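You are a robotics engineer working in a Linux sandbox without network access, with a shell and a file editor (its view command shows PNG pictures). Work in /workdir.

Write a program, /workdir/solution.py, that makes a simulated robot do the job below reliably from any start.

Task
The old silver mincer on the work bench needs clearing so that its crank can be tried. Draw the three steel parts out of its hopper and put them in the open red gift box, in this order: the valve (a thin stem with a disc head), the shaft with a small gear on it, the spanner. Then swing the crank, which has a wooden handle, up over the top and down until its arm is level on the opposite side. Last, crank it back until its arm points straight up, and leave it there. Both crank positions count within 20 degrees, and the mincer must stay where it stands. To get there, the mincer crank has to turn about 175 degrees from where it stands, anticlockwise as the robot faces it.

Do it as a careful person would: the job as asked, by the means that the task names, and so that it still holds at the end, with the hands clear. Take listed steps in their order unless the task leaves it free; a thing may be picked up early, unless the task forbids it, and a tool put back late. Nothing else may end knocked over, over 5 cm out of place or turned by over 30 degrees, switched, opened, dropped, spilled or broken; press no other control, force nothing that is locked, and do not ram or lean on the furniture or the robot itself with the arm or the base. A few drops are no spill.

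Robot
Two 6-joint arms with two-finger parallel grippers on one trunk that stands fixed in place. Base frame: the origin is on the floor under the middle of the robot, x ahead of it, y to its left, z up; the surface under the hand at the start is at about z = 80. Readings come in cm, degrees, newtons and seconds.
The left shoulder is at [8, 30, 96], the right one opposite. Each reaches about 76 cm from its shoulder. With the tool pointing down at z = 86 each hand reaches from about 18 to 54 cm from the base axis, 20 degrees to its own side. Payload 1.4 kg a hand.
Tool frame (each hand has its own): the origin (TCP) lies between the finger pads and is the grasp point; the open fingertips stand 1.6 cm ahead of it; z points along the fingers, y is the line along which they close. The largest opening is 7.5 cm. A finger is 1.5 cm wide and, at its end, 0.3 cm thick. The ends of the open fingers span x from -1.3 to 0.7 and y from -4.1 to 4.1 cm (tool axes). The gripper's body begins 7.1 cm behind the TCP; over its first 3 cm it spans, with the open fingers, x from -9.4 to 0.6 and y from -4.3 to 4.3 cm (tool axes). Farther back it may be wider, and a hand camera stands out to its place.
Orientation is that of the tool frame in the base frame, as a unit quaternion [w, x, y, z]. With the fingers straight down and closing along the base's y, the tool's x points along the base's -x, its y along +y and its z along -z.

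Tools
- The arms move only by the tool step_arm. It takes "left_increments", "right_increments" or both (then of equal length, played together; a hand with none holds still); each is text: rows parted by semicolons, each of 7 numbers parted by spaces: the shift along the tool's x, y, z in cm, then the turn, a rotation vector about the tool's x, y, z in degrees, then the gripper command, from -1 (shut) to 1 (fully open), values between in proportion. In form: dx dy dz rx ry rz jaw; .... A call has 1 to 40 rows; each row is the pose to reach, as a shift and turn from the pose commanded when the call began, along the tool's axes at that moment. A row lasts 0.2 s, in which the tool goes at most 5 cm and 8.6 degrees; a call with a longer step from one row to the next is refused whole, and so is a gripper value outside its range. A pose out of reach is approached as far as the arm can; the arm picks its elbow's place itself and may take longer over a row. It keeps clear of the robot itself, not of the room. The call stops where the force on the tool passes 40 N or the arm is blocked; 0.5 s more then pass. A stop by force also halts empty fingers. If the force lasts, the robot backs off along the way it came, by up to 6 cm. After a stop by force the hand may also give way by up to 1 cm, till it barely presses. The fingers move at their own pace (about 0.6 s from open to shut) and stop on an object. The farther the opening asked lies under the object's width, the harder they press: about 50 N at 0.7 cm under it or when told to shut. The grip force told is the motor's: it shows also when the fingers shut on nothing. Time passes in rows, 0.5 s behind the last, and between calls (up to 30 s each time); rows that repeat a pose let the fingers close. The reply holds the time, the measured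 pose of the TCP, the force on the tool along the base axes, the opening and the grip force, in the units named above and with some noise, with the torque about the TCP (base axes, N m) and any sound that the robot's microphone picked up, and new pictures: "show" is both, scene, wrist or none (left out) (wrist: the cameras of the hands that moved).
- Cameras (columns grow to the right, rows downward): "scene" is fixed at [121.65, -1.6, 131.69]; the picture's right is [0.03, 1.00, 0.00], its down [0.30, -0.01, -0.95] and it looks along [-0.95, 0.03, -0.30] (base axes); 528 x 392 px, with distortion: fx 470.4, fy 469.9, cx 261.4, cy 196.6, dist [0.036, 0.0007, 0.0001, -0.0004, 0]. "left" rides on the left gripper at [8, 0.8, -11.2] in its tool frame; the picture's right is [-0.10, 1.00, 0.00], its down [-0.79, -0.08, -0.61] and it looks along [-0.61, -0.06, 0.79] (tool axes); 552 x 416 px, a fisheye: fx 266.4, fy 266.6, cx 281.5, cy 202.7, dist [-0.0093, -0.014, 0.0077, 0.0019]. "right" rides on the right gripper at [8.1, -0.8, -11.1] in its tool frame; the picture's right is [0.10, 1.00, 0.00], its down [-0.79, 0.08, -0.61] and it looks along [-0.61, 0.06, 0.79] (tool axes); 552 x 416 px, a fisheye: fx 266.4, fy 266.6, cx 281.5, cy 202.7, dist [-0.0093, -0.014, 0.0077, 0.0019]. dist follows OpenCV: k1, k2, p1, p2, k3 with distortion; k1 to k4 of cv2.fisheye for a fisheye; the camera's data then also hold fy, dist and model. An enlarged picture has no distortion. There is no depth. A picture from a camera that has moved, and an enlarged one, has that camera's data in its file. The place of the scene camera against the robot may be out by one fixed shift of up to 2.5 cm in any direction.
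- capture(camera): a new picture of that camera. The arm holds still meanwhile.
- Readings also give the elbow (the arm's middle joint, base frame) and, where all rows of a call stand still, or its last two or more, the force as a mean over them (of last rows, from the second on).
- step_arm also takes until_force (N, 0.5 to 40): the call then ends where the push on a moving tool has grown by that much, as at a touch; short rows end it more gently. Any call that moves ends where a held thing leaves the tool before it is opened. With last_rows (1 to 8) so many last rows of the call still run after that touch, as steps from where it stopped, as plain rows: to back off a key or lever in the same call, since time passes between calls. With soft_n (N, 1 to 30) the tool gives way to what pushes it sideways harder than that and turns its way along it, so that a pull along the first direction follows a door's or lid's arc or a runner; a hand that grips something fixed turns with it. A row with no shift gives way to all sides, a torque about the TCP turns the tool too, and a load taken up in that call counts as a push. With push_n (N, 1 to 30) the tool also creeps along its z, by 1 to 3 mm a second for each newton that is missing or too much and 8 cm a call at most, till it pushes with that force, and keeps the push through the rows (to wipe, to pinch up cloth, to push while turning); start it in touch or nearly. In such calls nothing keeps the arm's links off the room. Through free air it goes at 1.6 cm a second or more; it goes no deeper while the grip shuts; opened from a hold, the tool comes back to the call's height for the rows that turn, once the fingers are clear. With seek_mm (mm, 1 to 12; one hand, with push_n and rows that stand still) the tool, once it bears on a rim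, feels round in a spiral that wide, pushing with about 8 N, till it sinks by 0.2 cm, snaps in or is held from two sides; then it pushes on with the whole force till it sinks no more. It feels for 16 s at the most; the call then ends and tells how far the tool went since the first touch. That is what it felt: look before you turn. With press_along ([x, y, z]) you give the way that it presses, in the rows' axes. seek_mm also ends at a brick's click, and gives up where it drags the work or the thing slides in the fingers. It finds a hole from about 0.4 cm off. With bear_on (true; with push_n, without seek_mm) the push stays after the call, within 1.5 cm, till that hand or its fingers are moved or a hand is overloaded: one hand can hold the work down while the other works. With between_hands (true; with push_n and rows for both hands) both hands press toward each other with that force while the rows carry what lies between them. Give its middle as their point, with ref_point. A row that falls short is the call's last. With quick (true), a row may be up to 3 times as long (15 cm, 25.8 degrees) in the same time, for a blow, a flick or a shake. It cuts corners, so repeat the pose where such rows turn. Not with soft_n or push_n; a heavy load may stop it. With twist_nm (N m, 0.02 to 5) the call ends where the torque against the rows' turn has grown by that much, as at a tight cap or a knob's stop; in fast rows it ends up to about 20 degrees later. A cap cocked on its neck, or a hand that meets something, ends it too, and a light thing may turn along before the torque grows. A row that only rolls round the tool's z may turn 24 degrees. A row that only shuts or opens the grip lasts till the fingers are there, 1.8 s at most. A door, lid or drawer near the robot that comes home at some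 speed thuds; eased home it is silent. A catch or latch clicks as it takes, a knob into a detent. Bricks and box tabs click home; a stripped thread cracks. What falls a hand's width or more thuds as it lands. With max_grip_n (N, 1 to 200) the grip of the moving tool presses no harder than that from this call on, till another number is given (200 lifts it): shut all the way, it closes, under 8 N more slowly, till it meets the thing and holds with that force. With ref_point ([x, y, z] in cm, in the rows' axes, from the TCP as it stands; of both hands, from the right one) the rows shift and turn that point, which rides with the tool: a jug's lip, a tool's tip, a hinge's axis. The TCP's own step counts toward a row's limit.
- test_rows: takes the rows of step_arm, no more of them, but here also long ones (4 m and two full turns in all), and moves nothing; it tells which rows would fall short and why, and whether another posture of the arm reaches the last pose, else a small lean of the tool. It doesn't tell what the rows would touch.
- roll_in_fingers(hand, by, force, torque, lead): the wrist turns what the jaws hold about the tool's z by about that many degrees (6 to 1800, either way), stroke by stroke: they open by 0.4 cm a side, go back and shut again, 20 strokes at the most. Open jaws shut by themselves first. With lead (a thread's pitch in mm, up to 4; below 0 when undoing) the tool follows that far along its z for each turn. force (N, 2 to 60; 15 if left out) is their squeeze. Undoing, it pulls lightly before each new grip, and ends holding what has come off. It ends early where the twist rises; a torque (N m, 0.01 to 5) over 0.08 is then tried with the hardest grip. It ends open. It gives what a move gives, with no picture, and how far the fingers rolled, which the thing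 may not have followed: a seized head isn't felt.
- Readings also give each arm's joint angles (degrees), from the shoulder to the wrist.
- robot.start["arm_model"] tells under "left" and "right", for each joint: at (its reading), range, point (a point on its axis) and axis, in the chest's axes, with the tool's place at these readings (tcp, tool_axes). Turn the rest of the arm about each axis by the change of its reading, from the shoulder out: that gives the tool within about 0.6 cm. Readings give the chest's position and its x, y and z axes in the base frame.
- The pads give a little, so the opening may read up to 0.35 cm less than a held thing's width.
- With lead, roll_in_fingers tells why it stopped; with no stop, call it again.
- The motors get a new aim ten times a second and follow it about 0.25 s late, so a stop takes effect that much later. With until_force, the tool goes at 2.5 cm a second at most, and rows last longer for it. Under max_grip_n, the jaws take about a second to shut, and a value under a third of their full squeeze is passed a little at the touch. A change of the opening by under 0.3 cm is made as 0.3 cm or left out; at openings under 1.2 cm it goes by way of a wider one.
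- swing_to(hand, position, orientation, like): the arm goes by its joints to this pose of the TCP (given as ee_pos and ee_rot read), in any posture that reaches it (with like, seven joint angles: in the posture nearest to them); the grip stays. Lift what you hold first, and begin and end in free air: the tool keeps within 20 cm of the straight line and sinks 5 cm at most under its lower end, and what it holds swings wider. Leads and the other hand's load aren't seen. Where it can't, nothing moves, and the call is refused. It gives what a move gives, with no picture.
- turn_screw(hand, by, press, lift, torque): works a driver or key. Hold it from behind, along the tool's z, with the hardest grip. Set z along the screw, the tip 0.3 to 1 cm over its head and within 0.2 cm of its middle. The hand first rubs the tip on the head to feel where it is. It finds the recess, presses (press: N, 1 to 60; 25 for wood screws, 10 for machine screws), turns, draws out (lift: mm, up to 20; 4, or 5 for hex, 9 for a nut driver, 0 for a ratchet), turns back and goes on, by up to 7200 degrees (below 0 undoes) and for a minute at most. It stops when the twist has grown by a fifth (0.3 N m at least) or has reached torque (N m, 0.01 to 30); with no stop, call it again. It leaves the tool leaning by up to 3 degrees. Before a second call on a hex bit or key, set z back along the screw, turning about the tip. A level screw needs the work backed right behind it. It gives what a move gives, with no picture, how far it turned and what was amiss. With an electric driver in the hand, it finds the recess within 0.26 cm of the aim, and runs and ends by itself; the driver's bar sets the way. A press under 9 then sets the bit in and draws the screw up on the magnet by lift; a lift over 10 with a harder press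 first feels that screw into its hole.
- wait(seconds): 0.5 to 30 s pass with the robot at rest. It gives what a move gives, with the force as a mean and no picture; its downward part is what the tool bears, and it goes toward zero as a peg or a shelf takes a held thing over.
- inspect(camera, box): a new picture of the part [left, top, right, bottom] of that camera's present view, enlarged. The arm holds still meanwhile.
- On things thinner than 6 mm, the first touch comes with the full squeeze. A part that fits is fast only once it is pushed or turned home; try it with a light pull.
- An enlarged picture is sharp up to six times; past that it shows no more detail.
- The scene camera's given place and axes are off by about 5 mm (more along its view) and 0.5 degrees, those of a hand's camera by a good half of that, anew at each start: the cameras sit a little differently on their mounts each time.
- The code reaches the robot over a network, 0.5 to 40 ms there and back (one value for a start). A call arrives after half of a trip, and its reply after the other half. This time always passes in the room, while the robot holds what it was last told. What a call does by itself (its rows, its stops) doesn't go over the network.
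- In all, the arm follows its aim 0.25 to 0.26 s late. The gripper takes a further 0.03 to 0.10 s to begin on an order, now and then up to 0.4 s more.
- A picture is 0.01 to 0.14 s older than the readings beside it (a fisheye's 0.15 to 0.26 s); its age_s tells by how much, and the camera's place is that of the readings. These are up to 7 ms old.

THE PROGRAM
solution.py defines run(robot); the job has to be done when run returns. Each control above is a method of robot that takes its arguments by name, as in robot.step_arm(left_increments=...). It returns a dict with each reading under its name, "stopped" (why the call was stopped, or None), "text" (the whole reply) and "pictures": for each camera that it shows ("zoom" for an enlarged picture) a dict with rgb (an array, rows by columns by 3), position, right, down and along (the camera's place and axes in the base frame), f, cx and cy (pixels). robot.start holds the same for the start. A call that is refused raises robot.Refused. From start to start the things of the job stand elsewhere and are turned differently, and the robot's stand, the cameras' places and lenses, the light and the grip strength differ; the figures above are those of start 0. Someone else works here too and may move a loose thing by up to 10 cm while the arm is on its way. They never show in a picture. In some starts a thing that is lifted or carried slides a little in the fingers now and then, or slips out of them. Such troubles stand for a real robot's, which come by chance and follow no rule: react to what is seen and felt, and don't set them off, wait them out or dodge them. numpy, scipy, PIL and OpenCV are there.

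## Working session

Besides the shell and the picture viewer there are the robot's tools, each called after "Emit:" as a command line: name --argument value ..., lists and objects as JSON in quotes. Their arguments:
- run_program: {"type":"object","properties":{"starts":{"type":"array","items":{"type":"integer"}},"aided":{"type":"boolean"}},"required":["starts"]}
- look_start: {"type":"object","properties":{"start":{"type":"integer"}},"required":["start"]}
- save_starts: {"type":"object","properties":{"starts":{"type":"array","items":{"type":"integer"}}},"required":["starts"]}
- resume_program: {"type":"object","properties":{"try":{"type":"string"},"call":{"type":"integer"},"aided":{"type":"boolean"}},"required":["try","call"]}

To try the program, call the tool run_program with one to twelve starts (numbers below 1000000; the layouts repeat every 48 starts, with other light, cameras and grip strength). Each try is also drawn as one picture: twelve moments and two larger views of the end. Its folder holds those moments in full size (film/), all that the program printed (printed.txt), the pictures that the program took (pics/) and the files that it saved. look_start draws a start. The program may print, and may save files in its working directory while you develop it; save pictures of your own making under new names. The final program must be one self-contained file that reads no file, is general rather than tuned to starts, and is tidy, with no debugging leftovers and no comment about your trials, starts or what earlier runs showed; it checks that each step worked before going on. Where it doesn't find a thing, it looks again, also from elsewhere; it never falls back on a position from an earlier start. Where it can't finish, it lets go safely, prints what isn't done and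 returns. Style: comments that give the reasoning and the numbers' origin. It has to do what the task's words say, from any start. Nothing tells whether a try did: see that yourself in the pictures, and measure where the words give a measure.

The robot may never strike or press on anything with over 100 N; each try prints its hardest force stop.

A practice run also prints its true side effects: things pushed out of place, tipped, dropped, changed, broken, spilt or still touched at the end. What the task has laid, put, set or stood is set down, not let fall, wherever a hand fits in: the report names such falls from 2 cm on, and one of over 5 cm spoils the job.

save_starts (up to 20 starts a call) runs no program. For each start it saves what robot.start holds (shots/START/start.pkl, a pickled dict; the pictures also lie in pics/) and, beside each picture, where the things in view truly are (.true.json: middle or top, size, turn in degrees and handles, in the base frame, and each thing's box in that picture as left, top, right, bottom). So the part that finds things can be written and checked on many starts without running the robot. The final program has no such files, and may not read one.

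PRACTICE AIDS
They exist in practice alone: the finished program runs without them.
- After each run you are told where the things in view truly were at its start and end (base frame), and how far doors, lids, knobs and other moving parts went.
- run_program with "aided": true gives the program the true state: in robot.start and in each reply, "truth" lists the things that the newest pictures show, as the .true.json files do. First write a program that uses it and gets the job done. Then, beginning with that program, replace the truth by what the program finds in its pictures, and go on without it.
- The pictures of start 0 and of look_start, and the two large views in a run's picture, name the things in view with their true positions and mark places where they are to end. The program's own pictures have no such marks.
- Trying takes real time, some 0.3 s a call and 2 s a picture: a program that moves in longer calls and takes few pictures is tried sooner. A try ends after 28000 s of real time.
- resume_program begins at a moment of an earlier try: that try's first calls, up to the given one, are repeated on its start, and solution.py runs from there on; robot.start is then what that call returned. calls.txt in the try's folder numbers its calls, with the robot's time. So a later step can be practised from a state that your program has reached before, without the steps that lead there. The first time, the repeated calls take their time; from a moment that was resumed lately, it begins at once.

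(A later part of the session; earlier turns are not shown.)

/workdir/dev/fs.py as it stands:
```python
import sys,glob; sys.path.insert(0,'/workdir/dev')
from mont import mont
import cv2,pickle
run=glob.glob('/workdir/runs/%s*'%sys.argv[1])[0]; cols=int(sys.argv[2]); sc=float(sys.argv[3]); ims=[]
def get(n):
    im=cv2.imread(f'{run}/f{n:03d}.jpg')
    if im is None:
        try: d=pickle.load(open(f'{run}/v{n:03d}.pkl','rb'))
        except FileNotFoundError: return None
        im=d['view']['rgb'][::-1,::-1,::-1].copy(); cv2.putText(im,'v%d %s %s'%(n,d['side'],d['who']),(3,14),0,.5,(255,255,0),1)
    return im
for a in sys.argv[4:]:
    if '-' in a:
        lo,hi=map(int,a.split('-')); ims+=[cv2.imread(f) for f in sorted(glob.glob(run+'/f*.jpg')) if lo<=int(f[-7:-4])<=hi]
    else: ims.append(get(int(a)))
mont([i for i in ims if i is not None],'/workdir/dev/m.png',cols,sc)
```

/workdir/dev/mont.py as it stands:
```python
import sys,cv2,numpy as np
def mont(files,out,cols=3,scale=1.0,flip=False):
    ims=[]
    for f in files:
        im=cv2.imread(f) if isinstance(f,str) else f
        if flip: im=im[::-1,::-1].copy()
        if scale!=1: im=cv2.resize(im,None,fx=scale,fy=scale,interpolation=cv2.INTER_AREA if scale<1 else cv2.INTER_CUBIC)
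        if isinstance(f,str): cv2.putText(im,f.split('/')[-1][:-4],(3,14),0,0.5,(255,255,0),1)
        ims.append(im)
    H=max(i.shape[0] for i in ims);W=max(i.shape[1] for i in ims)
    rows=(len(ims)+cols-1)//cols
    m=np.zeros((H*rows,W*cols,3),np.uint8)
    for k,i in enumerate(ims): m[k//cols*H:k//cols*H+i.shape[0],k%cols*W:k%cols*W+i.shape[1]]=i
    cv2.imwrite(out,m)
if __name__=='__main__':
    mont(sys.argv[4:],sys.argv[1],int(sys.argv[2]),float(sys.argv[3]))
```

View /workdir/dev/m.png

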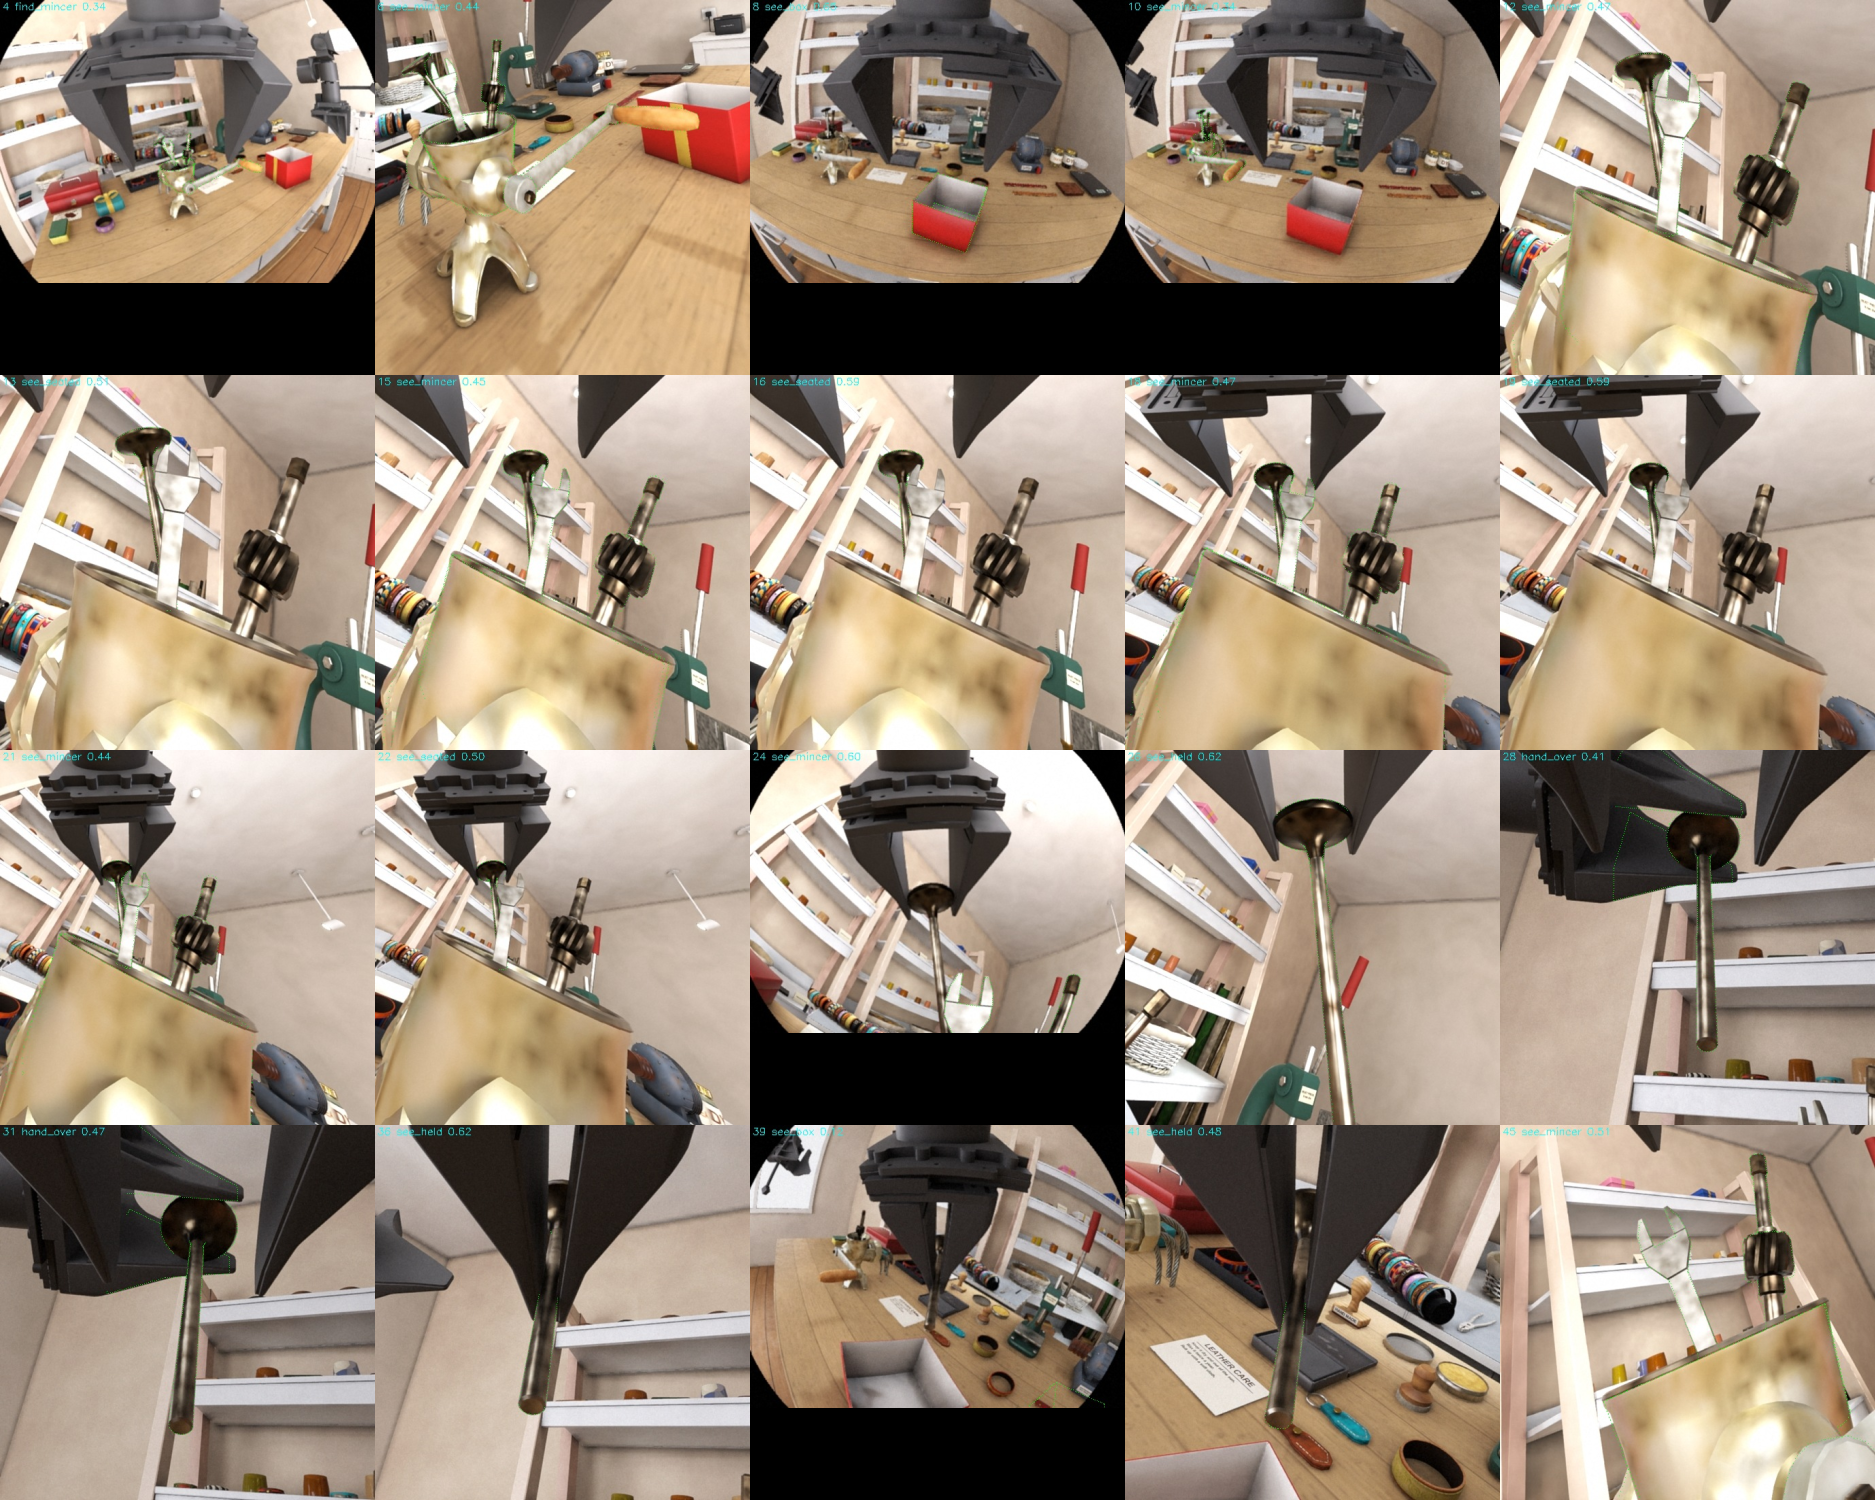

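```bash
cd /workdir && tail -42 runs/010_start2/log.txt | cut -c1-175 | head -36; python dev/fs.py 010 4 0.8 37 42 43 52 55 57 59 61 62 64 65 34
```

```text
     104.7 l n1 p [ 66.56   2.17 101.17] w 7.46/7.5 g 0 F [ 7.1 -3.  -0.6] lead [-0.09 -0.88  0.53 -0.55  0.02  0.05]  
  move left draw [ 66.6    2.28 101.27] err [-0.04 -0.1  -0.1 ] 0.5 slack 5.8
     105.8 l n3 p [ 68.31   1.55 101.1 ] w 7.46/7.5 g 0 F [-7.6  3.  -0.2] lead [ 0.25  0.91 -1.08  0.79 -0.56 -0.22]  
     106.5 l n1 p [ 68.47   1.44 101.3 ] w 7.46/7.5 g 0 F [-1.1  0.3  0.1] lead [ 0.18  0.82 -0.93  0.85 -0.35 -0.26]  
  move left draw [ 68.44   1.49 101.26] err [ 0.03 -0.05  0.04] 0.2 slack 6.2
  fit 51 see_mincer q 0.48 n 461 score 153 d [-0.22  0.2   0.2 ] [-0.76 -0.06  0.02] chi 3.0 (0.7s)
  fit 52 see_seated q 0.47 n 118 score 36 d [ 0.19 -0.14  0.1 ] [0.74 1.44 0.23] chi 3.4 (0.0s)
     108.5 l n1 p [ 68.65   1.55 101.35] w 0.77/0.0 g 52 F [-3.5  1.6  0.1] lead [-0.04  0.68 -0.62  0.83 -0.15  0.06]  
  fit 54 see_mincer q 0.48 n 428 score 142 d [-0.25 -0.06  0.16] [-0.8   0.01 -0.44] chi 2.5 (0.7s)
  fit 55 see_seated q 0.35 n 83 score 16 d [0.19 0.01 0.04] [-0.26  1.41  0.2 ] chi 1.7 (0.0s)
     110.5 l n3 p [ 68.51   1.43 101.53] w 0.77/0.0 g 52 F [ 1.6  1.  -3.2] lead [-0.33 -1.52 -0.52  0.57 -0.01  0.04]  
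  move left draw [ 68.33   1.22 102.48] err [ 0.18  0.21 -0.95] 1.1 slack 6.4
     112.2 l n5 p [ 68.16   1.2  103.  ] w 0.78/0.0 g 52 F [ 1.4  1.  -1.5] lead [-0.42 -1.47 -0.43 -1.4  -0.29 -0.16]  
  move left draw [ 68.22   0.94 103.69] err [-0.06  0.25 -0.69] 1.9 slack 6.7
     113.5 l n4 p [ 67.96   0.6  104.18] w 0.78/0.0 g 52 F [ 0.3  0.1 -3.7] lead [-0.31 -1.62 -1.11 -1.36 -0.35 -0.21]  
  move left draw [ 68.1    0.67 104.91] err [-0.14 -0.07 -0.72] 0.8 slack 6.8
     114.8 l n4 p [ 68.     0.15 106.76] w 0.78/0.0 g 52 F [-0.8  0.8 -4. ] lead [-0.24 -1.58 -0.59 -0.97  0.02  0.06]  
  move left draw [ 67.99   0.39 106.12] err [ 0.01 -0.24  0.64] 1.1 slack 6.4
  fit 57 see_mincer q 0.56 n 66 score 25 d [0.06 0.04 0.54] [ 0.2  -0.36  0.09] chi 3.9 (0.5s)
     116.5 l n3 p [ 60.6    3.45 104.73] w 0.78/0.0 g 52 F [ 8.7 -3.1 -0.2] lead [-0.31 -1.37  0.22 -1.47  0.49  0.51]  
  move left draw [ 60.63   3.52 106.15] err [-0.03 -0.07 -1.42] 2.1 slack 6.0
     118.6 l n8 p [ 57.27   2.51 109.29] w 0.76/0.0 g 52 F [-3.   0.4 -2. ] lead [ 0.33  0.01 -0.87 -1.95 -0.58 -0.57]  
  move left hand_over [ 57.32   2.55 110.75] err [-0.05 -0.04 -1.46] 2.4 slack 7.0
  fit 59 see_held q 0.46 n 186 score 53 d [-0.44  0.49 -0.03] [-7.28 -6.62  5.5 ] chi 8.9 (0.4s)
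held [ 0.    0.02  0.03 -0.01 -0.2   0.01]
     123.6 r n20 p [ 50.29  -5.62 106.02] w 1.58/1.5 g 0 F [-5.5 -2.7  0.8] lead [ 0.37  0.61 -0.75 -0.45  0.01 -0.14]  
  move right hand_over [ 50.39  -5.51 106.1 ] err [-0.1  -0.11 -0.08] 0.2 slack 5.7
     124.5 r n1 p [ 50.38  -5.54 106.13] w 4.48/4.5 g 0 F [-3.4 -1.4 -0.5] lead [ 0.35  0.43 -0.37 -0.52 -0.08 -0.24]  
     125.5 r n2 p [ 52.27  -3.26 106.19] w 4.48/4.5 g 0 F [-7.  -4.2 -1.3] lead [ 0.46  0.7  -0.34  0.06 -0.59 -0.12]  
  move right hand_over [ 52.3   -3.19 106.06] err [-0.03 -0.06  0.13] 0.2 slack 5.9
  fit 61 hand_over q 0.30 n 313 score 44 d [ 0.35 -0.03  0.34] [ 1.8   2.66 -0.4 ] chi 7.5 (0.6s)
     127.1 r n2 p [ 54.65  -0.33 106.43] w 4.48/4.5 g 0 F [-5.5 -2.5 -1.2] lead [ 0.15  0.79 -0.73  0.69 -0.    0.15]  
  move right hand_over [ 54.77  -0.44 106.33] err [-0.12  0.11  0.11] 0.3 slack 6.3
  fit 64 hand_over q 0.27 n 284 score 33 d [ 0.03 -0.17  0.11] [1.7  0.24 1.7 ] chi 4.2 (0.6s)
Traceback (most recent call last):
  File "solution.py", line 1017, in run[ WARN:0@0.008] global loadsave.cpp:275 findDecoder imread_('/workdir/runs/010_start2/f037.jpg'): can't open/read file: check file path/integrity
[ WARN:0@0.009] global loadsave.cpp:275 findDecoder imread_('/workdir/runs/010_start2/f042.jpg'): can't open/read file: check file path/integrity
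[ WARN:0@0.010] global loadsave.cpp:275 findDecoder imread_('/workdir/runs/010_start2/f043.jpg'): can't open/read file: check file path/integrity
[ WARN:0@0.016] global loadsave.cpp:275 findDecoder imread_('/workdir/runs/010_start2/f062.jpg'): can't open/read file: check file path/integrity
[ WARN:0@0.018] global loadsave.cpp:275 findDecoder imread_('/workdir/runs/010_start2/f065.jpg'): can't open/read file: check file path/integrity
[ WARN:0@0.018] global loadsave.cpp:275 findDecoder imread_('/workdir/runs/010_start2/f034.jpg'): can't open/read file: check file path/integrity
```

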